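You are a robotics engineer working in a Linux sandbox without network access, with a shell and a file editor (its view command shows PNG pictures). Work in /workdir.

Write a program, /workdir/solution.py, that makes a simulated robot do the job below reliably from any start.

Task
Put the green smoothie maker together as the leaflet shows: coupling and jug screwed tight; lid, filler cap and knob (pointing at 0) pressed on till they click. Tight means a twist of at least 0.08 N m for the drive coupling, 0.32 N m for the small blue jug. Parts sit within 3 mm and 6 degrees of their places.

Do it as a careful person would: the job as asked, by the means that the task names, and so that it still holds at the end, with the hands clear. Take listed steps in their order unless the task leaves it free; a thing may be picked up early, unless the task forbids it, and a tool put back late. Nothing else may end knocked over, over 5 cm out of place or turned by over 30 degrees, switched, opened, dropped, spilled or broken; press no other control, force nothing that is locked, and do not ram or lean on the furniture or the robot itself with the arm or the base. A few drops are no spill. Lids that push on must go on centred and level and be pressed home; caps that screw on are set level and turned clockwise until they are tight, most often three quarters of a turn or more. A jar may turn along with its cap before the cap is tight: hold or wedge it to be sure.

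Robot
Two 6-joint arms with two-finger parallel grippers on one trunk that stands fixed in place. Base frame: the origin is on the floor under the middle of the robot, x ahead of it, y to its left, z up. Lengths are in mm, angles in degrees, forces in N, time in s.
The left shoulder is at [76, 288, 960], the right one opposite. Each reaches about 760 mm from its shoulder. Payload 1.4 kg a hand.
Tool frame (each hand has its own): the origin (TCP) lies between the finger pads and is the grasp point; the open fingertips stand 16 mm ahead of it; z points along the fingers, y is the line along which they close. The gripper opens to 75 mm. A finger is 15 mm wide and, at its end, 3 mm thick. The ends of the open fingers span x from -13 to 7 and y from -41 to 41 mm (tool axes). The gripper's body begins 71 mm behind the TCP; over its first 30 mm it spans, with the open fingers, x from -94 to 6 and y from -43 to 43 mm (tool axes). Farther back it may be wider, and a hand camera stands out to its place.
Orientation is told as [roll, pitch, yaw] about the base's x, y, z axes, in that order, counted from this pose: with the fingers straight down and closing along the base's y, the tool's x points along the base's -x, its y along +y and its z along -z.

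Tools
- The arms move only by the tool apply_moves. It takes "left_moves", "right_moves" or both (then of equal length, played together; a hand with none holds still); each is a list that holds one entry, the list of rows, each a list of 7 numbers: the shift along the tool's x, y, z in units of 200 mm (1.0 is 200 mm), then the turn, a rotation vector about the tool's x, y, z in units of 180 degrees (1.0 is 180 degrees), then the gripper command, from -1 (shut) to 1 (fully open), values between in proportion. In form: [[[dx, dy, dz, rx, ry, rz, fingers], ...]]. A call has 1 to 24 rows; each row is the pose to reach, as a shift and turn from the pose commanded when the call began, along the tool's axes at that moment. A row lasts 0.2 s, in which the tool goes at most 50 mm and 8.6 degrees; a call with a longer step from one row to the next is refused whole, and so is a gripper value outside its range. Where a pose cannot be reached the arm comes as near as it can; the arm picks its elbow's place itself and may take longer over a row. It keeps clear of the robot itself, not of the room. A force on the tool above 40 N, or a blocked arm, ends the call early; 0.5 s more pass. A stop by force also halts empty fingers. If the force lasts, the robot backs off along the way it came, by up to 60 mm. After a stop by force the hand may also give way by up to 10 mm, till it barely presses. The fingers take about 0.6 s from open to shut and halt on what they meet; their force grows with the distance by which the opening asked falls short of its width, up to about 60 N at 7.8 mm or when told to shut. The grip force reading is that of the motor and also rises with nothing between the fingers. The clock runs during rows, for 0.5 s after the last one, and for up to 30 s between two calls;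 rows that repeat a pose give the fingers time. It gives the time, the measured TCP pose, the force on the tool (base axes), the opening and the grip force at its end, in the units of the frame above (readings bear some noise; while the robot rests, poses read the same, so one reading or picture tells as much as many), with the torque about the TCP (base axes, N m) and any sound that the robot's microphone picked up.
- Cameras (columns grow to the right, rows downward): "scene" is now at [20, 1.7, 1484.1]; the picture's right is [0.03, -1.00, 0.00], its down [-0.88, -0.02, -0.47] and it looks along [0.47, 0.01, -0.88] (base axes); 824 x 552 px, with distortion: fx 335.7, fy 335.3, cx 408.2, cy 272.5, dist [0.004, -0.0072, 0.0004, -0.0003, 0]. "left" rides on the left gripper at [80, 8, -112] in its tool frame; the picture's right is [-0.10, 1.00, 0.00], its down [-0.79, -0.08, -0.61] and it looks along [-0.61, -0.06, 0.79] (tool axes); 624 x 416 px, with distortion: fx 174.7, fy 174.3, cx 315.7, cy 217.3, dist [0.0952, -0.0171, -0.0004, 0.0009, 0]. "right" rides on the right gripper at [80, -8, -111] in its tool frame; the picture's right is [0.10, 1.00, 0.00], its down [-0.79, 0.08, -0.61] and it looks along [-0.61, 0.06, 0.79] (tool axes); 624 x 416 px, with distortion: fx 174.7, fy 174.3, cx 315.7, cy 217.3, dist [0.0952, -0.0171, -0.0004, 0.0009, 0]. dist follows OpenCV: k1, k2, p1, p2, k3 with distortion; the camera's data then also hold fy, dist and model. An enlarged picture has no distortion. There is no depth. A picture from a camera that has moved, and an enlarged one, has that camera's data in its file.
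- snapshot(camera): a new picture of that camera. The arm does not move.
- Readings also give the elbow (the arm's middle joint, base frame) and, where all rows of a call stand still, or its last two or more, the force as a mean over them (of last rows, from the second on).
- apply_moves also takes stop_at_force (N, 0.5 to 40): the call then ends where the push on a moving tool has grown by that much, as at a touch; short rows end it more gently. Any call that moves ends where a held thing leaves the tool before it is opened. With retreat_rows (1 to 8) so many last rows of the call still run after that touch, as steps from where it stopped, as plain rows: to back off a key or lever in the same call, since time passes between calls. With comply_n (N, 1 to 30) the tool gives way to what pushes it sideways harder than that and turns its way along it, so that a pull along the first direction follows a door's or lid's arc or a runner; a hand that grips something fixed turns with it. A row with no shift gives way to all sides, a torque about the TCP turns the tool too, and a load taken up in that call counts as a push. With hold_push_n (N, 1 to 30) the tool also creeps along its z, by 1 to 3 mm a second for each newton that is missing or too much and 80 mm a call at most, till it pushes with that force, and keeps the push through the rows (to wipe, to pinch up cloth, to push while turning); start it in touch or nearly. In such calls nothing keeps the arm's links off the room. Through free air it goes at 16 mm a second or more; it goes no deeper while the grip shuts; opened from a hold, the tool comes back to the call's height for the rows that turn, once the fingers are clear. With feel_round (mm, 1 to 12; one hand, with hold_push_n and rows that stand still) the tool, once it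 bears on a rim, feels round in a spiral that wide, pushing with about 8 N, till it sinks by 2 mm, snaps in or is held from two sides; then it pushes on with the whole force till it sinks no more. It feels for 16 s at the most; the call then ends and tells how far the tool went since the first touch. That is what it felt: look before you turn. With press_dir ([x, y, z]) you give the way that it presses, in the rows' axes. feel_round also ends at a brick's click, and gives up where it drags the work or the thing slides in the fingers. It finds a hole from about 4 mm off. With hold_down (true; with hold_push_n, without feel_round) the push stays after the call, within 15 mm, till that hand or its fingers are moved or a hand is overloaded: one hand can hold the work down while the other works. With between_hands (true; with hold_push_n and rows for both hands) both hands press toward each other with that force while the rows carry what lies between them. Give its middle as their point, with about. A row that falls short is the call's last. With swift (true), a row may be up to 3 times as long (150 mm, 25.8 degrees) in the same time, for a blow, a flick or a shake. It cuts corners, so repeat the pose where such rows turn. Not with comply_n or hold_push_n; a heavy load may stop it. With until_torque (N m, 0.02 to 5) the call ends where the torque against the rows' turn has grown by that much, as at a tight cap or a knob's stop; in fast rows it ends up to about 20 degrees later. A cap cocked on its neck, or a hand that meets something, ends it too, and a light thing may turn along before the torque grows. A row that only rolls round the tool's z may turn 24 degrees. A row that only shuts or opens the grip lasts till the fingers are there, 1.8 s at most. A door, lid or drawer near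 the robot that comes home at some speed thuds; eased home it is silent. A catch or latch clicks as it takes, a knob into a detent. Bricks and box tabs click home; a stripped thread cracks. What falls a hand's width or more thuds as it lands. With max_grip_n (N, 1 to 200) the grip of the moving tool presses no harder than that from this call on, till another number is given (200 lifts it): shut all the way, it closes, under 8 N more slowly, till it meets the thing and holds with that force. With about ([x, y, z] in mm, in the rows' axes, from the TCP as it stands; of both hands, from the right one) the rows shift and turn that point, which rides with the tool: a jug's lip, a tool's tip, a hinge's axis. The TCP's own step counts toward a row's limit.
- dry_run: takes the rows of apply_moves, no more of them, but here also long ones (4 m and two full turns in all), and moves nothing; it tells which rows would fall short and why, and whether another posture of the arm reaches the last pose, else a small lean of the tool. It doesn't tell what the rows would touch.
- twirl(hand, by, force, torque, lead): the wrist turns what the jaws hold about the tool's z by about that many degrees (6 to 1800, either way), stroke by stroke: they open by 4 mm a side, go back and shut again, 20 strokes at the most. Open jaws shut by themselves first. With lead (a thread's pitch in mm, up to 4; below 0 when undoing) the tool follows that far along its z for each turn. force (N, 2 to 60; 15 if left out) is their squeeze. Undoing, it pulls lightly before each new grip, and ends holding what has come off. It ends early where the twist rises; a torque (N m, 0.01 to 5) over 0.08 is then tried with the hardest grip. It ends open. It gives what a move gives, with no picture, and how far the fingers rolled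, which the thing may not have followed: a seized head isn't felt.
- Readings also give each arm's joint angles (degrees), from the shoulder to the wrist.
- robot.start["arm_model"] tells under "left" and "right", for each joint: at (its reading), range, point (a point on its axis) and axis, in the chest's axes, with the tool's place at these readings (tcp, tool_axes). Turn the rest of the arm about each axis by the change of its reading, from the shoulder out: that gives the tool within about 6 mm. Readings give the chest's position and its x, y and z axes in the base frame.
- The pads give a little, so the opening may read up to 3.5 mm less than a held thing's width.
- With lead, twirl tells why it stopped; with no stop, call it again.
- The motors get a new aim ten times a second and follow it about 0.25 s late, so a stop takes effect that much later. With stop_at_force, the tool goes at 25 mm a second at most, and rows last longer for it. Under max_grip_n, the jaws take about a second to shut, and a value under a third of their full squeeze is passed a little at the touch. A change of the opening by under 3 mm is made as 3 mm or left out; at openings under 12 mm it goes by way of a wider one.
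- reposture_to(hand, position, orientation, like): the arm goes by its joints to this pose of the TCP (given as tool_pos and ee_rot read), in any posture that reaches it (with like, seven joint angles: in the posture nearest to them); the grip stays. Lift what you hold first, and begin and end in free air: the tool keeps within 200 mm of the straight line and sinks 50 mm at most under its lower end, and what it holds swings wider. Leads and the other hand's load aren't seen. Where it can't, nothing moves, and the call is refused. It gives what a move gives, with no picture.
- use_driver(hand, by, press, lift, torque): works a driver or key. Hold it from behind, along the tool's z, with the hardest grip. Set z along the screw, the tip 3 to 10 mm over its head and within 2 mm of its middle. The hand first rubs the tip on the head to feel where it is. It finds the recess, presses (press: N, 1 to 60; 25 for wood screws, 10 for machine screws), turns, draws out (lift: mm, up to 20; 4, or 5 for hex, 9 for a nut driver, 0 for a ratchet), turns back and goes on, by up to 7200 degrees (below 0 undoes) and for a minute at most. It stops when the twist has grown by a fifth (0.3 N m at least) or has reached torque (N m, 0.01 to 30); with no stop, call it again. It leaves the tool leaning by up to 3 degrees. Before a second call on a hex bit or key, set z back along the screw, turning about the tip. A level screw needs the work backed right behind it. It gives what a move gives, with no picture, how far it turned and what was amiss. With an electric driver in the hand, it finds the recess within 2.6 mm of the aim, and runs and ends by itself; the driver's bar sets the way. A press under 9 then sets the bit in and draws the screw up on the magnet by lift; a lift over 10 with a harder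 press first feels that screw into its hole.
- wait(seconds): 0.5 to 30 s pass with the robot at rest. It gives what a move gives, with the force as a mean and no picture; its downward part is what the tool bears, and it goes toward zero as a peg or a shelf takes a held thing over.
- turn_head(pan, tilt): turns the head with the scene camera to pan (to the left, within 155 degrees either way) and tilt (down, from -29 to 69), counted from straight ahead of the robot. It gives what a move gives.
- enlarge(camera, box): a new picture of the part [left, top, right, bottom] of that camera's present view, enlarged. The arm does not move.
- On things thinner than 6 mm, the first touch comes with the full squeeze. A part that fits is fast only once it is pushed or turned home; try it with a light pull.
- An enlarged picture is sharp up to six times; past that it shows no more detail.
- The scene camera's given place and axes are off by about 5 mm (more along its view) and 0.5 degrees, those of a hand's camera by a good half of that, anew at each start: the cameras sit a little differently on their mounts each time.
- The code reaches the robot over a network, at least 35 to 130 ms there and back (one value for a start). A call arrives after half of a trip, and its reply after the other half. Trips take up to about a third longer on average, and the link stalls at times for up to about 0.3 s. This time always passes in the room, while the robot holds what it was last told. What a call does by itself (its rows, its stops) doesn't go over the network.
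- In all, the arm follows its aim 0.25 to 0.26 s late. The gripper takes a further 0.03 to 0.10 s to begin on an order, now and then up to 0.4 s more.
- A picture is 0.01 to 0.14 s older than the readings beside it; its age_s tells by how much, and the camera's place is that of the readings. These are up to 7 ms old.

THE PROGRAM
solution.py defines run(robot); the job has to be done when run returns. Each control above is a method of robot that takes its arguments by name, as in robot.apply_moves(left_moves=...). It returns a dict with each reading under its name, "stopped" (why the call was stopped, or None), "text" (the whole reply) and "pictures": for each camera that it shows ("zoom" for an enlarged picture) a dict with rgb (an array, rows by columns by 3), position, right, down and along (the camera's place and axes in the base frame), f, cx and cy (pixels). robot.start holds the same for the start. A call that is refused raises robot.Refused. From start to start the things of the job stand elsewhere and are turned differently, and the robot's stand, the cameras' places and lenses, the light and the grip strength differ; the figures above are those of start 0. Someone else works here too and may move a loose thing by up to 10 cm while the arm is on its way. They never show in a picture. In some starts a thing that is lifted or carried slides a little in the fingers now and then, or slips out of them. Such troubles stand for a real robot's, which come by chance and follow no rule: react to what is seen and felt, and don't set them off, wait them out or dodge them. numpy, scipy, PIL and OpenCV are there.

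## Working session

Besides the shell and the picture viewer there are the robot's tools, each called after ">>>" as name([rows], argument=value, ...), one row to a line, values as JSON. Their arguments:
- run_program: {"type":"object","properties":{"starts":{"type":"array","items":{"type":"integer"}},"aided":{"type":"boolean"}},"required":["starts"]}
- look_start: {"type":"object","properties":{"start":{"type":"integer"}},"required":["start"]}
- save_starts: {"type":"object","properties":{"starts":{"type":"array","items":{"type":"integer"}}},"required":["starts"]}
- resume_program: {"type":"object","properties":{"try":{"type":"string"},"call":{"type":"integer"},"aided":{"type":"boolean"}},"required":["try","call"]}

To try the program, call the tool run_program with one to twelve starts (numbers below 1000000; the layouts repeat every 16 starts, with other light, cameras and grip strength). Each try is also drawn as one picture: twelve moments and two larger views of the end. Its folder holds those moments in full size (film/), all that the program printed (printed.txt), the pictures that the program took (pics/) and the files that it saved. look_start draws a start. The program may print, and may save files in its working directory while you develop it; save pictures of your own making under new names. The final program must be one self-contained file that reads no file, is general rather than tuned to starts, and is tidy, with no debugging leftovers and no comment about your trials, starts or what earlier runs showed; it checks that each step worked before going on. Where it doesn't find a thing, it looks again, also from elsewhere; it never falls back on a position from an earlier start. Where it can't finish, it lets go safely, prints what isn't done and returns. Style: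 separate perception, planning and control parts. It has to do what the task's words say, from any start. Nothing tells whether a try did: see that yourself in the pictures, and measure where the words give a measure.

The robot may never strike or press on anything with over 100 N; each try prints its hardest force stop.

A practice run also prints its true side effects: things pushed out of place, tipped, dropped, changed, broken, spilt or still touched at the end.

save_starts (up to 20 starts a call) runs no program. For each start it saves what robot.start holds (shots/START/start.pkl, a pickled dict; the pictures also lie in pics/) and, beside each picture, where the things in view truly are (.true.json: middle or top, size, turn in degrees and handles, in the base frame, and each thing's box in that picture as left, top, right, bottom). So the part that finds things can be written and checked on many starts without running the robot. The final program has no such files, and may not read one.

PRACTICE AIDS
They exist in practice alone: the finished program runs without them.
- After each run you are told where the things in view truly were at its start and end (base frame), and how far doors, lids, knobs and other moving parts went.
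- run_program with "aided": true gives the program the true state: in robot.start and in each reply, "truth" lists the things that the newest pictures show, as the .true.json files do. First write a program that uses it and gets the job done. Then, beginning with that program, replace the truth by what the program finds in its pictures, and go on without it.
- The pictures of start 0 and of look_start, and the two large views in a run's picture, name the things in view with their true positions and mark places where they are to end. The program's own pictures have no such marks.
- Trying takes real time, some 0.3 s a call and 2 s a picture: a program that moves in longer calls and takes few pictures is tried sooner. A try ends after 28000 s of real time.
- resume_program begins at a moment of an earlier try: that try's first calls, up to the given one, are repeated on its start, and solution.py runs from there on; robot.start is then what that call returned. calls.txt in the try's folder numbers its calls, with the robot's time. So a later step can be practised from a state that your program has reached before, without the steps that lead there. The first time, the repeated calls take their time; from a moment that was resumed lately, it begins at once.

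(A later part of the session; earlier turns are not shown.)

```bash
cd /workdir; cat src/a_head.py src/b_models.py src/b_parts.py
```

```text
"""Puts the smoothie maker together in the leaflet's order.

Lengths are in mm and angles in degrees. The file has these parts: geometry,
part models, perception, planning, control and the job's steps.
"""
import cv2
import numpy as np
from scipy.optimize import least_squares
from scipy.spatial.transform import Rotation

# =============================================================================
# Geometry
# =============================================================================

UP = np.array([0.0, 0.0, 1.0])
TOOL_DOWN = np.diag([-1.0, 1.0, -1.0])


def unit(v):
    v = np.asarray(v, float)
    return v / (np.linalg.norm(v, axis=-1, keepdims=True) + 1e-12)


def wrap(angle, period=360.0):
    return (angle + period / 2) % period - period / 2


def rot(vector):
    return Rotation.from_rotvec(np.radians(np.asarray(vector, float))).as_matrix()


def rot_vector(matrix):
    return np.degrees(Rotation.from_matrix(matrix).as_rotvec())


def rot_z(angle):
    c, s = np.cos(np.radians(angle)), np.sin(np.radians(angle))
    return np.array([[c, -s, 0], [s, c, 0], [0, 0, 1.0]])


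def rot_between(a, b):
    axis = np.cross(a, b)
    return rot(unit(axis) * np.degrees(np.arctan2(np.linalg.norm(axis), np.dot(a, b))))


def heading(angle):
    return rot_z(angle)[:, 0]


def bearing(v):
    return np.degrees(np.arctan2(v[1], v[0]))


class Pose:
    """A rigid transform."""

    def __init__(self, p=(0, 0, 0), R=None):
        self.p = np.array(p, float)
        self.R = np.eye(3) if R is None else np.array(R, float)

    def __matmul__(self, other):
        if isinstance(other, Pose):
            return Pose(self.p + self.R @ other.p, self.R @ other.R)
        return np.asarray(other, float) @ self.R.T + self.p

    @property
    def inv(self):
        return Pose(-self.R.T @ self.p, self.R.T)

    @property
    def yaw(self):
        return bearing(rot_between(self.R[:, 2], UP) @ self.R[:, 0])

    @property
    def tilt(self):
        return np.degrees(np.arccos(np.clip(self.R[2, 2], -1, 1)))

    def shifted(self, by):
        return Pose(self.p + by, self.R)

    def raised(self, by):
        return self.shifted(UP * by)

    def turned(self, vector, about):
        R = rot(vector)
        return Pose(about + R @ (self.p - about), R @ self.R)

    def toward(self, other, share):
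        turn = rot((1 - share) * rot_vector(self.R @ other.R.T))
        return Pose(self.p + share * (other.p - self.p), turn @ other.R)

    def gap(self, other):
        """Distance and angle to another pose."""
        return np.linalg.norm(other.p - self.p), np.linalg.norm(rot_vector(other.R @ self.R.T))


def upright(p, yaw=0.0):
    return Pose(p, rot_z(yaw))


# =============================================================================
# Part models. A part's frame has its origin in the middle of its underside.
# =============================================================================


def box_edges(low, high):
    corners = [np.where([i, j, k], high, low) for i in (0, 1) for j in (0, 1) for k in (0, 1)]
    return [(a, b) for n, a in enumerate(corners) for b in corners[n + 1:] if np.count_nonzero(a != b) == 1]


def fillet(r, z, size):
    """Profile points of a rounded upper outer edge."""
    return [(r - size + size * np.cos(a), z - size + size * np.sin(a)) for a in np.radians([0, 30, 60, 90])]


def rounded_edges(low, high, radius):
    """The edges of a box with rounded edges, as rods that show only toward the outside."""
    middle = np.add(low, high) / 2
    return [(a, b, radius, np.sign(np.round((a + b) / 2 - middle, 3)))
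            for a, b in box_edges(np.add(low, radius), np.subtract(high, radius))]


def stroke(points, width):
    """Both borders of a painted line."""
    points = np.array(points, float)
    sides = width / 2 * unit(np.cross(np.diff(points, axis=0), UP))
    return [(a + k * s, b + k * s) for a, b, s in zip(points, points[1:], sides) for k in (-1, 1)]


class Shape:
    """A solid of revolution with boxes and round rods, and the lines that a picture shows of it.

    The profile runs counter-clockwise in the (r, z) plane; a third entry marks an edge that
    shows even where it is no outline. Outlines are used between the heights in `outline`.
    """

    CELL = 0.25

    def __init__(self, profile, boxes=(), cuts=(), rods=(), lines=(), outline=(-1, 999), clear=False, spacing=2.0):
        self.profile = np.array([p[:2] for p in profile], float)
        self.rods = [(np.array(a, float), np.array(b, float), r, unit(rest[0]) if rest else None) for a, b, r, *rest in rods]
        self.sharp = [len(p) > 2 for p in profile]
        self.boxes = [np.array(b, float) for b in boxes]
        self.cuts = [np.array(b, float) for b in cuts]
        self.lines = [np.array(line, float) for line in lines]
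        self.outline, self.clear, self.spacing = outline, clear, spacing
        self.radius, self.height = self.profile.max(axis=0)
        step = np.roll(self.profile, -1, axis=0) - self.profile
        self.normals = unit(step[:, ::-1] * [1, -1])
        section = np.zeros((int(self.height / self.CELL) + 20, int(self.radius / self.CELL) + 10), np.uint8)
        mirrored = np.where(self.profile[:, :1] > 0, self.profile, self.profile - [2, 0])
        cv2.fillPoly(section, [np.round(mirrored / self.CELL + [0, 9]).astype(np.int32)], 1)
        self.distance = self.CELL * (cv2.distanceTransform(1 - section, cv2.DIST_L2, 3) - cv2.distanceTransform(section, cv2.DIST_L2, 3))

    @staticmethod
    def _in_box(points, box, grow):
        return np.all((points > box[0] - grow) & (points < box[1] + grow), axis=-1)

    def contains(self, points, grow):
        rows, cols = self.distance.shape
        r = np.clip(np.hypot(points[..., 0], points[..., 1]) / self.CELL, 0, cols - 1).astype(int)
        z = np.clip(points[..., 2] / self.CELL + 9.5, 0, rows - 1).astype(int)
        inside = (self.distance[z, r] < grow) & (not self.clear)
        for box in self.cuts:
            inside &= ~self._in_box(points, box, -grow)
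        for box in self.boxes:
            inside |= self._in_box(points, box, grow)
        return inside

    def _rims(self, eye):
        for i, (r, z) in enumerate(self.profile):
            if r < 1 or not self.outline[0] <= z <= self.outline[1]:
                continue
            a = np.linspace(0, 2 * np.pi, max(16, int(2 * np.pi * r / self.spacing)), endpoint=False)
            out = np.stack([np.cos(a), np.sin(a), 0 * a], axis=1)
            points = r * out + z * UP
            facing = [np.sum((n[0] * out + n[1] * UP) * (eye - points), axis=1) > 0
                      for n in (self.normals[i - 1], self.normals[i])]
            keep = facing[0] != facing[1]
            if self.sharp[i]:
                keep |= facing[0] | self.clear
            for box in self.cuts:
                keep &= ~self._in_box(points, box, 1.0)
            yield points[keep], np.cross(UP, out[keep])

    def _flanks(self, eye):
        for (r0, z0), (r1, z1), (nr, nz) in zip(self.profile, np.roll(self.profile, -1, axis=0), self.normals):
            if nr < 0.2 or z0 < self.outline[0] or z1 > self.outline[1]:
                continue
            cosine = (nr * r0 - nz * (eye[2] - z0)) / (nr * np.hypot(eye[0], eye[1]) + 1e-9)
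            if abs(cosine) < 1:
                for side in (-1, 1):
                    out = heading(bearing(eye) + side * np.degrees(np.arccos(cosine)))
                    yield r0 * out + z0 * UP, r1 * out + z1 * UP

    def _rod_sides(self, eye):
        for a, b, radius, outward in self.rods:
            across = unit(np.cross(b - a, eye - a))
            for side in (across, -across):
                if outward is None or side @ outward > 0.7:
                    yield a + radius * side, b + radius * side

    def edges(self, eye, marks=False):
        """Points and tangents of the edges that may show from the eye; with marks, those that tell the yaw."""
        parts = [np.zeros((2, 0, 3))] if marks else list(self._rims(eye))
        for a, b in [*(() if marks else self._flanks(eye)), *self._rod_sides(eye), *self.lines]:
            count = int(round(np.linalg.norm(b - a) / self.spacing))
            share = (np.arange(count)[:, None] + 0.5) / max(count, 1)
            parts.append((a + share * (b - a), np.tile(unit(b - a), (count, 1))))
        return np.vstack([p for p, _ in parts]), np.vstack([t for _, t in parts])


class Stack:
    """Several shapes at fixed poses, taken as one."""

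    def __init__(self, members):
        self.members = members
        self.radius = max(shape.radius for shape, _ in members)
        self.height = max(shape.height + pose.p[2] for shape, pose in members)

    def contains(self, points, grow):
        return np.any([shape.contains(pose.inv @ points, grow) for shape, pose in self.members], axis=0)

    def edges(self, eye, marks=False):
        found = [(pose, *shape.edges(pose.inv @ eye, marks)) for shape, pose in self.members]
        return np.vstack([pose @ p for pose, p, _ in found]), np.vstack([t @ pose.R.T for pose, _, t in found])


class Fingers:
    """The gripper as a solid in the tool's frame; it hides what lies behind it."""

    def __init__(self, opening):
        self.half = opening / 2

    def contains(self, points, grow):
        x, y, z = points[..., 0], np.abs(points[..., 1]), points[..., 2]
        back = 16 - z
        finger = (back > -2) & (back < 90) & (x < 9) & (x > -5 - 0.9 * back)
        finger &= (y > self.half - grow / 2) & (y < self.half + 5 + 0.42 * back)
        return finger | ((z < -68) & (z > -220) & (x < 9) & (x > -97) & (y < 48))


def finger_outlines(opening):
    """The edges of both fingertips as the hand's camera sees them, in the tool's frame."""
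    outline = np.array([(7, 19, -38), (7, 7.6, -10.85), (7, 2.9, 16), (7, 0, 16), (-4.7, 0, 16), (-24.1, 0, -8)])
    sides = [(outline + [0, opening / 2, 0]) * [1, side, 1] for side in (-1, 1)]
    return Shape([(0, 0), (0.5, 0), (0, 0.5)], lines=[line for side in sides for line in zip(side, side[1:])], spacing=1.0)


TABLE, TRAY = 740.0, 744.0
COLLAR_FLOOR, COLLAR_TOP, COLLAR_IN, COLLAR_OUT, SLOT = 92.75, 104.0, 36.0, 45.0, 7.75
SHAFT = np.array([94.0, 0.0, 34.5])
FOOT_FLOOR = 19.4
DIGITS = (
    [[(0, 5.1), (-1.7, 4.6), (-2.8, 3.3), (-3.35, 1.2), (-3.35, -1.2), (-2.8, -3.3), (-1.7, -4.6), (0, -5.1), (1.7, -4.6),
      (2.8, -3.3), (3.35, -1.2), (3.35, 1.2), (2.8, 3.3), (1.7, 4.6)],
     [(0, 3.6), (-1.1, 3), (-1.5, 1.2), (-1.5, -1.2), (-1.1, -3), (0, -3.6), (1.1, -3), (1.5, -1.2), (1.5, 1.2), (1.1, 3)]],
    [[(1, 5.05), (-0.8, 5.05), (-3.3, 3.4), (-3.3, 1.9), (-0.85, 3.4), (-0.85, -3.55), (-3.35, -3.55), (-3.35, -5.05),
      (3.35, -5.05), (3.35, -3.55), (1, -3.55)]],
    [[(2, 4.7), (0, 5.1), (-2.2, 4.4), (-3.3, 2.4), (-1.5, 2.2), (-0.9, 3.3), (0.3, 3.6), (1.3, 3.1), (1.5, 2), (0.8, 0.8),
      (-2.9, -2.9), (-3.45, -3.8), (-3.45, -5.05), (3.45, -5.05), (3.45, -3.55), (-1.3, -3.55), (2.3, -0.1), (3.2, 1.4), (3.2, 3.2)]],
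    [[(0, 5.05), (-2.3, 4.3), (-3.3, 2.5), (-1.5, 2.3), (-0.6, 3.5), (1, 3.3), (1.4, 1.8), (0.5, 0.9), (-1, 0.8), (-1, -0.7),
      (1.1, -1), (1.7, -2.2), (1, -3.3), (-0.8, -3.3), (-1.7, -2.1), (-3.5, -2.3), (-2.3, -4.4), (0, -5.05), (2.3, -4.5),
      (3.5, -2.9), (3.3, -1.2), (1.6, 0.1), (3, 1.2), (3.3, 3), (2.2, 4.5)]])


def base_shape():
    """The motor base: x points from the collar to the panel, the slots and the "0" lie along y."""
    lines = []
    for end in (-1, 1):
        for side in (-SLOT, SLOT):
            a, b = (np.array([side, end * np.sqrt(r * r - SLOT * SLOT), COLLAR_TOP]) for r in (COLLAR_IN, COLLAR_OUT))
            down = (COLLAR_FLOOR - COLLAR_TOP) * UP
            lines += [(a, b), (a, a + down), (b, b + down)]
    for number, outlines in enumerate(DIGITS):
        middle = SHAFT + [-0.5, -0.25, 0] + 26.2 * heading(45 * number - 90)
        for outline in outlines:
            points = [middle + [-v, u, 0] for u, v in outline]
            lines += zip(points, points[1:] + points[:1])
    rods = [rod for rod in rounded_edges((50, -44.15, 2.8), (135, 44.15, SHAFT[2]), 6.2) if rod[3][0] >= 0]
    rods += [(SHAFT, SHAFT + 7.5 * UP, 3), (COLLAR_FLOOR * UP, (COLLAR_FLOOR + 6.3) * UP, 3)]
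    profile = [(0, 4), (63, 4), (61, 40), (51, COLLAR_FLOOR - 3), (48, COLLAR_FLOOR), (COLLAR_OUT, COLLAR_FLOOR, 1),
               (COLLAR_OUT, COLLAR_TOP, 1), (COLLAR_IN, COLLAR_TOP, 1), (COLLAR_IN, COLLAR_FLOOR, 1), (0, COLLAR_FLOOR)]
    return Shape(profile, boxes=[[(40, -42.5, 4.5), (133.4, 42.5, 33)]], rods=rods, lines=lines, spacing=1.8,
                 cuts=[[(-SLOT, -50, COLLAR_FLOOR), (SLOT, 50, COLLAR_TOP + 2)]], outline=(COLLAR_FLOOR - 0.1, 999))


LUGS = [[(33, -6.5, 0.4), (45.25, 6.5, 10.1)], [(-45.25, -6.5, 0.4), (-33, 6.5, 10.1)]]
HANDLE = [((57, 0, 131.5), (78, 0, 129.7), 7), ((91.2, 0, 118), (87.2, 0, 74), 7), ((78, 0, 64.8), (52, 0, 55.3), 7)]
JUG_WALL = Shape([(26, 0), (30, 0), (30, 10), (42.4, 29.5), (55, 127), (55, 144), (54.9, 146), (40.4, 29.5), (26, 9)],
                 rods=HANDLE, clear=True, spacing=3, outline=(-1, 145))
JUG_BEAD = Shape([(54 + 1.3 * np.cos(a), 148.5 + 1.3 * np.sin(a)) for a in np.radians(range(-165, 180, 30))], spacing=2.5)
SHAPES = {
    "base": base_shape(),
    "knob": Shape([(0, 0.2), (15.95, 0.2), *fillet(15.95, 18, 3.25), (0, 18)], lines=stroke([(3, 0, 18.3), (15, 0, 18.3)], 3),
                  spacing=1.2),
    "coupling": Shape([(3.7, 0.3), (14.67, 0.3), (14.67, 9.3, 1), (3.7, 9.3, 1)], spacing=1.2),
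    "foot": Shape([(0, 0.4), (34.87, 0.4), (34.87, 31.5, 1), (31.9, 31.5), (30.65, 30.2, 1), (30.65, FOOT_FLOOR, 1), (0, FOOT_FLOOR)],
                  boxes=LUGS, lines=[edge for lug in LUGS for edge in box_edges(*lug)]),
    "ring": Shape([(23, 0.55), (29.5, 0.55), (29.5, 3.45, 1), (23, 3.45, 1)], spacing=1.5),
    "jug": Stack([(JUG_WALL, Pose()), (JUG_BEAD, Pose())]),
    "lid": Shape([(0, 0), (49.5, 0), (49.5, 10.5), (58, 10.5), (58, 15, 1), (26, 15), (26, 30, 1), (20, 30, 1), (18, 28),
                  (18, 10), (0, 10)], spacing=2.5),
    "cap": Shape([(0, 0), (16.5, 0), (16.5, 7.5), (22, 7.5), *fillet(22, 28, 4.5), (0, 28)], spacing=1.5),
}
MARKED = ("base", "knob", "foot", "jug")


class Seat:
    """Where a part ends on its host, and how far above that it first meets the host.

    While it goes in, the camera watches a thing, in the spheres (x, y, z, radius) given after its name. A part with a period fits only at
    turns that are multiples of it; one with a tip goes in leaning by that angle, far side first.
    """

    def __init__(self, host, pose, entry, watch, period=0, tip=0):
        self.host, self.pose, self.entry, self.watch, self.period, self.tip = host, pose, entry, watch, period, tip


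COLLAR = ("base", (0, 0, 100, 52))
SEATS = {
    "knob": Seat("base", upright(SHAFT, -90), 8.3, ("base", (104, 0, 36, 48)), period=360),
    "coupling": Seat("base", upright((COLLAR_FLOOR - 0.5) * UP), 7.8, COLLAR),
    "foot": Seat("base", upright((COLLAR_FLOOR - 0.5) * UP, 90), 11.75, COLLAR, period=180),
    "ring": Seat("foot", upright(FOOT_FLOOR * UP), 12.2, COLLAR, tip=10),
    "jug": Seat("foot", upright((FOOT_FLOOR + 3.6) * UP), 8.6, COLLAR),
    "lid": Seat("jug", upright(139.5 * UP), 10.5, ("jug",)),
    "cap": Seat("lid", upright(22.5 * UP), 7.5, ("lid",)),
}
```

```bash
cd /workdir; cat src/c_fit.py
```

```text
# =============================================================================
# Perception: pictures and model fitting
# =============================================================================


def camera_pose(picture):
    axes = np.array([picture["right"], picture["down"], picture["along"]]).T
    return Pose(picture["position"], Rotation.from_matrix(axes).as_matrix())


class View:
    """A picture without distortion and the pose of the camera that took it."""

    def __init__(self, picture, pose=None):
        self.f = float(picture["f"])
        self.centre = np.array([picture["cx"], picture["cy"]], float)
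        self.rgb = np.ascontiguousarray(picture["rgb"])
        if picture.get("dist") is not None:
            lens = np.array([[self.f, 0, self.centre[0]], [0, picture["fy"], self.centre[1]], [0, 0, 1]])
            ideal = np.array([[self.f, 0, self.centre[0]], [0, self.f, self.centre[1]], [0, 0, 1]])
            self.rgb = cv2.undistort(self.rgb, lens, np.array(picture["dist"], float), None, ideal)
        self.pose = pose or camera_pose(picture)
        self.size = np.array(self.rgb.shape[1::-1])
        self._tone = None
        self._grain = {}

    def project(self, points):
        q = self.pose.inv @ points
        return q[..., :2] / np.maximum(q[..., 2:], 1e-3) * self.f + self.centre

    def ray(self, pixels):
        flat = (np.asarray(pixels, float) - self.centre) / self.f
        return unit(np.concatenate([flat, np.ones(flat.shape[:-1] + (1,))], axis=-1) @ self.pose.R.T)

    def on_level(self, pixels, z):
        ray = self.ray(pixels)
        return self.pose.p + ray * (z - self.pose.p[2]) / np.minimum(ray[..., 2:], -1e-3)

    def scale(self, point):
        """Pixels per millimetre at a point."""
        return self.f / max((self.pose.inv @ point)[2], 10.0)

    def shows(self, pixels, border=2):
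        return np.all((pixels > border) & (pixels < self.size - 1 - border), axis=-1)

    @property
    def tone(self):
        """Brightness and two colour differences, on a scale that evens out the exposure."""
        if self._tone is None:
            level = np.log(cv2.GaussianBlur(self.rgb.astype(np.float32), (0, 0), 0.9) + 25)
            mix = np.array([[0.3, 0.5, 0.2], [1.0, -1.0, 0.0], [0.4, 0.4, -0.8]], np.float32)
            self._tone = level @ mix.T
        return self._tone

    def grain(self, shrink):
        """The direction of the edges as a double-angle field, in a picture so many times smaller."""
        if shrink not in self._grain:
            tone = cv2.GaussianBlur(self.tone, (0, 0), 0.5 * shrink)[::shrink, ::shrink]
            gx, gy = (cv2.Sobel(tone, cv2.CV_32F, *d) / 8 for d in ((1, 0), (0, 1)))
            power = (gx * gx + gy * gy).sum(axis=2) + 0.012 ** 2
            field = np.dstack([(gx * gx - gy * gy).sum(axis=2), (2 * gx * gy).sum(axis=2)]) / power[..., None]
            self._grain[shrink] = cv2.GaussianBlur(field, (0, 0), 0.7)
        return self._grain[shrink]


def sample(image, pixels):
    flat = np.asarray(pixels, np.float32).reshape(len(pixels), -1, 2)
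    values = cv2.remap(image, flat, None, cv2.INTER_LINEAR, borderMode=cv2.BORDER_REPLICATE)
    return values.reshape(np.shape(pixels)[:-1] + image.shape[2:])


def hidden(points, eye, solids, grow):
    """Which points are hidden from the eye by any of the (solid, pose) pairs, grown by so many mm."""
    steps = np.concatenate([np.arange(1.0, 20), np.arange(20, 130, 2.5)])
    path = points[:, None] + unit(eye - points)[:, None] * steps[:, None]
    covered = np.zeros(len(points), bool)
    for solid, pose in solids:
        covered |= solid.contains(pose.inv @ path, grow).any(axis=1)
    return covered


def visible_edges(view, shape, pose, others=(), marks=False):
    points, tangents = shape.edges(pose.inv @ view.pose.p, marks)
    near = view.shows(view.project(pose @ points), -100)
    points, tangents = points[near], tangents[near]
    keep = ~(hidden(pose @ points, view.pose.p, [(shape, pose)], -0.6) | hidden(pose @ points, view.pose.p, others, 0.6))
    return points[keep], tangents[keep]


def edge_pixels(view, pose, points, tangents):
    pixels = view.project(pose @ points)
    along = unit(view.project(pose @ (points + 0.1 * tangents)) - pixels)
    return pixels, along[:, ::-1] * [1, -1]


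def double_angle(normals):
    return np.stack([normals[:, 0] ** 2 - normals[:, 1] ** 2, 2 * normals[:, 0] * normals[:, 1]], axis=1)


def best_yaw(view, shape, pose, turns, others=()):
    """The pose turned about its axis by that one of turns which fits the shape's marks best."""
    shrink = int(np.clip(round(0.5 * view.scale(pose.p)), 1, 4))
    scores = []
    for turn in turns:
        turned = pose @ upright((0, 0, 0), turn)
        pixels, normals = edge_pixels(view, turned, *visible_edges(view, shape, turned, others, marks=True))
        agreement = np.sum(sample(view.grain(shrink), pixels / shrink) * double_angle(normals), axis=1) if len(pixels) else []
        scores.append(np.sum(agreement * view.shows(pixels)) / (len(pixels) + 10))
    return pose @ upright((0, 0, 0), turns[np.argmax(scores)])


def match_template(view, pixels, normals, reach, shrink):
    """The best shift (pixels, within reach) of a set of edges over the picture, and its score."""
    field = view.grain(shrink)
    span = int(np.ceil(reach / shrink))
    cells = np.round(pixels / shrink).astype(int)
    low, high = cells.min(axis=0), cells.max(axis=0)
    template = np.zeros((high[1] - low[1] + 1, high[0] - low[0] + 1, 2), np.float32)
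    np.add.at(template, (cells[:, 1] - low[1], cells[:, 0] - low[0]), double_angle(normals) / len(pixels))
    size = tuple(int(v) for v in high - low + 1 + 2 * span)
    move = np.float32([[1, 0, span - low[0]], [0, 1, span - low[1]]])
    scores = cv2.matchTemplate(cv2.warpAffine(field, move, size), template, cv2.TM_CCORR)
    _, best, _, where = cv2.minMaxLoc(scores)
    return (np.array(where) - span) * shrink, best


def search(view, shape, guesses, reach, others=(), level=False):
    """Slides each guessed pose over the picture by up to reach mm; gives (score, pose), best first.

    With level, the pose keeps its height; otherwise it keeps its distance from the camera.
    """
    found = []
    for pose in guesses:
        points, tangents = visible_edges(view, shape, pose, others)
        if len(points) < 12:
            continue
        middle = pose @ points.mean(axis=0)
        scale = view.scale(middle)
        pixels, normals = edge_pixels(view, pose, points, tangents)
        shrink = int(np.clip(round(scale * max(0.7, shape.radius / 45)), 1, 6))
        shift, score = match_template(view, pixels, normals, min(reach * scale, 400), shrink)
        pixel = view.project(middle) + shift
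        if level:
            moved = view.on_level(pixel, middle[2])
        else:
            ray = view.ray(pixel)
            moved = view.pose.p + ray * (view.f / scale) / (ray @ view.pose.R[:, 2])
        found.append((score, pose.shifted(moved - middle)))
    return sorted(found, key=lambda item: -item[0])


def nearest_edges(view, pixels, normals, spread):
    """For each model edge: the offset (pixels) to the likeliest picture edge, and its weight."""
    reach = int(np.ceil(2.5 * spread)) + 2
    offsets = np.arange(-reach, reach + 1.0)
    along = normals[:, ::-1] * [-1, 1]
    grid = (pixels[:, None, None] + offsets[:, None, None] * normals[:, None, None]
            + np.array([-2.0, 0.0, 2.0])[:, None] * along[:, None, None])
    profile = sample(view.tone, grid).mean(axis=2)
    slope = np.linalg.norm(profile[:, 2:] - profile[:, :-2], axis=2) / 2
    plain = slope * np.exp(profile[:, 1:-1, 0])
    left, middle, right = plain[:, :-2], plain[:, 1:-1], plain[:, 2:]
    position = offsets[2:-2] + np.clip(0.5 * (left - right) / np.minimum(left - 2 * middle + right, -1e-9), -0.5, 0.5)
    slope = slope[:, 1:-1]
    strength = np.where((middle >= left) & (middle > right), slope ** 2 / (slope ** 2 + 0.02 ** 2), 0)
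    merit = strength * slope ** 0.3 * np.exp(-0.5 * (position / (1.5 * spread)) ** 2)
    rows, best = np.arange(len(pixels)), merit.argmax(axis=1)
    return position[rows, best], strength[rows, best] * view.shows(pixels, 3)


class Fit:
    """A fitted pose, the share of the model's edges that the picture bears out, and its information."""

    def __init__(self, pose, quality, count, information):
        self.pose, self.quality, self.count, self.information = pose, quality, count, information


def refine(view, shape, pose, others=(), prior=None, slack=(20, 20, 20, 4, 4, 10), start=1.5):
    """Fits a pose to the picture's edges, starting within about `start` mm of them.

    The pose is drawn toward the prior with the given slack (mm and degrees, in the prior's axes).
    """
    prior = prior or pose
    axes = np.kron(np.eye(2), prior.R)
    stiffness = axes @ np.diag(1 / np.array(slack, float) ** 2) @ axes.T
    scale = view.scale(pose.p)
    floor = max(0.8, 0.2 * scale)
    information = np.zeros((6, 6))
    for turn, spread in enumerate(np.geomspace(max(start * scale, 1.5 * floor), floor, 9)):
        if turn % 3 == 0:
            points, tangents = visible_edges(view, shape, pose, others)
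        if len(points) < 12:
            return Fit(pose, 0.0, 0, information)
        pixels, normals = edge_pixels(view, pose, points, tangents)
        offset, strength = nearest_edges(view, pixels, normals, min(spread, 25))
        local = view.pose.inv @ (pose @ points)
        depth = np.maximum(local[:, 2:], 10)
        toward = np.hstack([normals, -np.sum(normals * local[:, :2] / depth, axis=1, keepdims=True)])
        toward = (view.f / depth * toward) @ view.pose.R.T
        jacobian = np.hstack([toward, np.radians(np.cross(points @ pose.R.T, toward))])
        away = np.concatenate([pose.p - prior.p, rot_vector(pose.R @ prior.R.T)])
        step = np.zeros(6)
        for _ in range(3):
            weight = strength / (1 + ((offset - jacobian @ step) / spread) ** 2) ** 2 / (3 * spread) ** 2
            information = jacobian.T @ (weight[:, None] * jacobian)
            step = np.linalg.solve(information + stiffness, jacobian.T @ (weight * offset) - stiffness @ away)
        pose = Pose(pose.p + step[:3], rot(step[3:]) @ pose.R)
    inside = view.shows(pixels, 3)
    close = np.abs(offset - jacobian @ step) < 1.6 * floor
    quality = np.sum(close * np.minimum(1, 2.5 * strength)) / max(inside.sum(), 0.6 * len(inside))
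    return Fit(pose, quality, int(inside.sum()), information)
```

```bash
cd /workdir; cat src/d_calib.py src/f_kin.py
```

```text
def settle_fit(view, shape, pose, others, slack, sweep):
    """Refines a rough pose, trying the yaws within sweep on the way."""
    rough = refine(view, shape, pose, others, slack=slack, start=1.5 + shape.radius / 25).pose
    if sweep:
        rough = best_yaw(view, shape, rough, np.arange(-sweep, sweep + 1, 1.5), others)
        pose = pose @ upright((0, 0, 0), wrap(rough.yaw - pose.yaw))
    return refine(view, shape, rough, others, prior=pose, slack=slack, start=1.2)


def locate(view, shape, guesses, reach, others=(), slack=(20, 20, 2, 1, 1, 15), level=True, sweep=0, enough=0.85):
    """The best fit that a search round the guessed poses leads to."""
    best = Fit(guesses[0], 0.0, 0, np.zeros((6, 6)))
    for _, pose in search(view, shape, guesses, reach, others, level)[:4]:
        best = max(best, settle_fit(view, shape, pose, others, slack, sweep), key=lambda fit: fit.quality)
        if best.quality > enough:
            break
    return best


def variants(view, pose, middle, depth, tilt, yaw=0):
    """The pose, nearer and farther along the line of sight, tipped to and from the camera, and turned."""
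    point = pose @ middle
    ahead = unit(point - view.pose.p)
    return [pose.turned(a * unit(np.cross(ahead, UP)) + b * UP, point).shifted(d * ahead)
            for d in np.linspace(-depth, depth, 1 + 2 * int(np.ceil(depth / 10))) for a in sorted({-tilt, 0, tilt}) for b in sorted({-yaw, 0, yaw})]


# =============================================================================
# Perception: where a hand and its camera truly are
# =============================================================================


class Calibration:
    """An arm's joint offsets and camera mount, from what its camera saw of its fingers and of the base."""

    PRIOR = np.array([2.0] * 6 + [0.3] * 3)
    NOISE = np.array([0.6] * 3 + [0.25] * 3)

    def __init__(self, linkage, mount):
        self.linkage, self.mount = linkage, mount
        self.values = np.zeros(9)
        self.sightings = []
        self.landmarks = []

    @property
    def offsets(self):
        return self.values[:6]

    def tool(self, joints):
        return self.linkage.forward(joints + self.offsets)

    def camera(self, joints, values=None):
        values = self.values if values is None else values
        return self.linkage.forward(joints + values[:6]) @ Pose(R=rot(values[6:9])) @ self.mount

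    def fit_mount(self, view, opening):
        """Corrects the camera's place on the hand by the fingertips; tells whether they were clear to see."""
        tool = view.pose @ self.mount.inv
        fit = locate(view, finger_outlines(opening), variants(view, tool, (0, 0, 0), 6, 0), 14,
                     slack=(5, 5, 5, 0.3, 0.3, 0.3), level=False)
        if fit.quality > 0.85:
            self.mount = fit.pose.inv @ view.pose
        return fit.quality > 0.85

    def add_landmark(self, expected, slack):
        """Begins a series of sightings of the base, which stands within about slack mm of that pose."""
        self.landmarks.append([upright([*expected.p[:2], TABLE], expected.yaw), np.zeros(3), np.array([slack, slack, 8])])

    def landmark(self, index=-1, shift=None):
        expected, known, _ = self.landmarks[index]
        x, y, yaw = known if shift is None else shift
        return upright(expected.p + [x, y, 0], expected.yaw + yaw)

    def note(self, view, fit):
        """Adds a sighting of the last landmark; the one that then fits worst is dropped if it is far off."""
        spread = np.linalg.inv(fit.information + 1e-4 * np.eye(6)) + np.diag(self.NOISE ** 2)
        self.sightings.append((len(self.landmarks) - 1, view.joints, view.pose.inv @ fit.pose,
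                               np.linalg.inv(np.linalg.cholesky(spread))))
        misfits = self._solve()
        if len(misfits) > 2 and misfits.max() > 4.5:
            del self.sightings[misfits.argmax()]
            self._solve()

    def _solve(self):
        def residuals(values):
            shifts = values[9:].reshape(-1, 3)
            parts = [values[:9] / self.PRIOR, (shifts / [slack for *_, slack in self.landmarks]).ravel()]
            for index, joints, seen, whiten in self.sightings:
                pose, place = self.camera(joints, values) @ seen, self.landmark(index, shifts[index])
                misfit = whiten @ np.concatenate([pose.p - place.p, rot_vector(pose.R @ place.R.T)])
                parts.append(misfit / (1 + misfit @ misfit / 9) ** 0.25)
            return np.concatenate(parts)

        start = np.concatenate([self.values] + [shift for _, shift, _ in self.landmarks])
        result = least_squares(residuals, start, ftol=1e-4)
        self.values = result.x[:9]
        for landmark, shift in zip(self.landmarks, result.x[9:].reshape(-1, 3)):
            landmark[1] = shift
        misfits = np.linalg.norm(result.fun[len(start):].reshape(-1, 6), axis=1)
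        log('cal', self.values, fp(self.landmark()), misfits)  # dev
        return misfits


# =============================================================================
# Perception: keeping track of the things
# =============================================================================


class Trouble(Exception):
    """A step did not go as planned."""


def extent(name):
    """Spheres (x, y, z, radius) that hold what is to be seen of a thing."""
    shape = SHAPES[name]
    special = {"base": [(0, 0, 98, 55), (96, 0, 25, 58)], "foot": [(0, 0, 14, 47)],
               "jug": [(0, 0, 135, 62), (0, 0, 20, 46), (85, 0, 100, 35)]}
    return special.get(name, [(0, 0, shape.height / 2, 1.15 * shape.radius)])


class Scene:
    """Where the things stand, which of them are mounted on the base, and where one sits in a hand."""

    SURE = 0.62

    def __init__(self):
        self.things = {"table": Pose(), "mounting plate": Pose()}
        self.mounted = ["base"]
        self.held = {}

    def around(self, *leaving_out):
        return {name: pose for name, pose in self.things.items() if name not in leaving_out and name not in self.held}

    def seat(self, name, turn=0.0):
        return self.things[SEATS[name].host] @ SEATS[name].pose @ upright((0, 0, 0), turn)

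    def update(self, name, pose):
        """Notes a thing's pose; what is mounted moves along."""
        old = self.things.get(name)
        if name in self.mounted and old:
            change = pose @ old.inv if name == "base" else Pose(pose.p - old.p)
            self.things.update({other: change @ self.things[other] for other in self.mounted})
        self.things[name] = pose

    def screens(self, arm, name):
        """What may hide a thing from a hand's camera."""
        near = [(SHAPES[other], pose) for other, pose in self.around(name).items()
                if other in SHAPES and other != "jug" and np.linalg.norm((pose.p - arm.pose.p)[:2]) < 170]
        held = [(SHAPES[other], arm.pose @ pose) for other, pose in self.held.items() if other != name]
        return [(Fingers(arm.width + 2 * (arm.opening == 0)), arm.pose), *near, *held]

    def sight(self, arm, name, *spheres, reach=8.0, tilt=1.5):
        """Fits a thing in the hand's picture, within reach (mm) of where it is thought to be."""
        shape, held = SHAPES[name], self.held.get(name)
        spheres = np.array(spheres or extent(name), float)
        view = arm.look((arm.pose @ held if held else self.things[name]) @ spheres[:, :3], spheres[:, 3] + reach)
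        guess, others = arm.pose @ held if held else self.things[name], self.screens(arm, name)
        slack = (4 + reach / 2,) * 3 + (tilt, tilt, 8)
        sweep = 15 * (name in MARKED and (name != "base" or reach > 8))
        fit = locate(view, shape, [guess], reach, others, slack, level=False, sweep=sweep)
        if fit.quality < 0.7 + 0.15 * (reach > 8):
            guesses = variants(view, guess, spheres[0, :3], min(reach, 20), 4 * (tilt > 2) * max(1, tilt / 5), 8 * (name == "base"))
            if tilt > 2 and name == "jug":
                guesses += [guess.turned(4 * heading(a), guess @ spheres[0, :3]) for a in range(0, 360, 60)]
            fit = max(fit, locate(view, shape, guesses, reach + 8, others, slack, level=False, sweep=sweep),
                      key=lambda found: found.quality)
        show(view, [(shape, fit.pose)], '%s %.2f' % (name, fit.quality), others)  # dev
        log('held' if held else 'look', name, fp(fit.pose), 'q %.2f' % fit.quality, fit.count, 'moved', fit.pose.p - guess.p, 'true', arm.robot.tinfo(name))  # dev
        return view, fit

    def inspect(self, arm, name, *spheres, **options):
        """Finds a thing anew, standing or in the hand, and gives its pose."""
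        _, fit = self.sight(arm, name, *spheres, **options)
        if fit.quality < self.SURE:
            raise Trouble(f"the {name} is not where it was")
        if name in self.held:
            self.held[name] = arm.pose.inv @ fit.pose
        else:
            self.update(name, fit.pose)
        return fit.pose


# =============================================================================
# Planning: kinematics
# =============================================================================

JOINT_LOW = np.array([-140.0, -88, 28, -88, -88, -118])
JOINT_HIGH = np.array([140.0, 118, 175, 88, 88, 118])
UPPER_ARM, FOREARM, FOREARM_BEND = 264.0, np.hypot(245, 60), np.arctan2(60, 245)
WRIST, HAND, TCP_OFFSET = 74.0, 166.3, 44.0


def tool_axes(yaw, lean):
    """The tool with its closing line level, leaning so that the fingers point toward yaw."""
    return rot_z(yaw) @ rot([0, -lean, 0]) @ TOOL_DOWN


class Linkage:
    """One arm's joints: swing, shoulder, elbow, wrist pitch, wrist yaw and roll."""

    def __init__(self, side):
        self.root = np.array([60.0, 300.0 * side, 960.0])

    def chain(self, joints):
        """The tool's pose, and a point and the axis of each joint."""
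        swing, shoulder, elbow, pitch, yaw, roll = np.radians(joints)
        out = np.array([np.cos(swing), np.sin(swing), 0])
        side = np.array([-np.sin(swing), np.cos(swing), 0])
        fore = shoulder + elbow - FOREARM_BEND
        dip = shoulder + elbow + pitch - np.pi / 2
        ahead = np.cos(dip) * out - np.sin(dip) * UP
        under = -np.sin(dip) * out - np.cos(dip) * UP
        at_shoulder = self.root + 20 * out
        at_elbow = at_shoulder + UPPER_ARM * (np.sin(shoulder) * out + np.cos(shoulder) * UP)
        at_pitch = at_elbow + FOREARM * (np.sin(fore) * out + np.cos(fore) * UP)
        at_yaw = at_pitch + WRIST * ahead
        z = np.cos(yaw) * ahead + np.sin(yaw) * side
        level = np.cos(yaw) * side - np.sin(yaw) * ahead
        x, y = np.cos(roll) * under + np.sin(roll) * level, np.cos(roll) * level - np.sin(roll) * under
        pose = Pose(at_yaw + HAND * z + TCP_OFFSET * x, np.array([x, y, z]).T)
        points = np.array([self.root, at_shoulder, at_elbow, at_pitch, at_yaw, at_yaw])
        return pose, points, np.array([UP, side, side, side, -under, z])

    def forward(self, joints):
        return self.chain(joints)[0]

    def jacobian(self, joints, point):
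        """Shift of a point in the hand (mm) and turn of the hand, for a radian of each joint."""
        _, points, axes = self.chain(joints)
        return np.vstack([np.cross(axes, point - points).T, axes.T])

    def inverse(self, pose, least_elbow=0.0):
        """The joint angles for a pose; out of reach, the arm is stretched toward it as far as the elbow may."""
        x, z = pose.R[:, 0], pose.R[:, 2]
        wrist = pose.p - HAND * z - TCP_OFFSET * x - self.root
        swing = np.arctan2(wrist[1], wrist[0])
        out = np.array([np.cos(swing), np.sin(swing), 0])
        side = np.array([-np.sin(swing), np.cos(swing), 0])
        yaw = np.arcsin(np.clip(z @ side, -1, 1))
        dip = np.arctan2(-z[2], z @ out)
        r, h = wrist @ out - 20 - WRIST * np.cos(dip), wrist[2] + WRIST * np.sin(dip)
        bend = np.arccos(np.clip((r * r + h * h - UPPER_ARM ** 2 - FOREARM ** 2) / (2 * UPPER_ARM * FOREARM), -1, 1))
        bend = max(bend, np.radians(least_elbow) - FOREARM_BEND)
        shoulder = np.arctan2(r, h) - np.arctan2(FOREARM * np.sin(bend), UPPER_ARM + FOREARM * np.cos(bend))
        elbow = bend + FOREARM_BEND
        ahead = np.cos(dip) * out - np.sin(dip) * UP
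        under = -np.sin(dip) * out - np.cos(dip) * UP
        roll = np.arctan2(x @ (np.cos(yaw) * side - np.sin(yaw) * ahead), x @ under)
        return np.degrees([swing, shoulder, elbow, dip - shoulder - elbow + np.pi / 2, yaw, roll])
```

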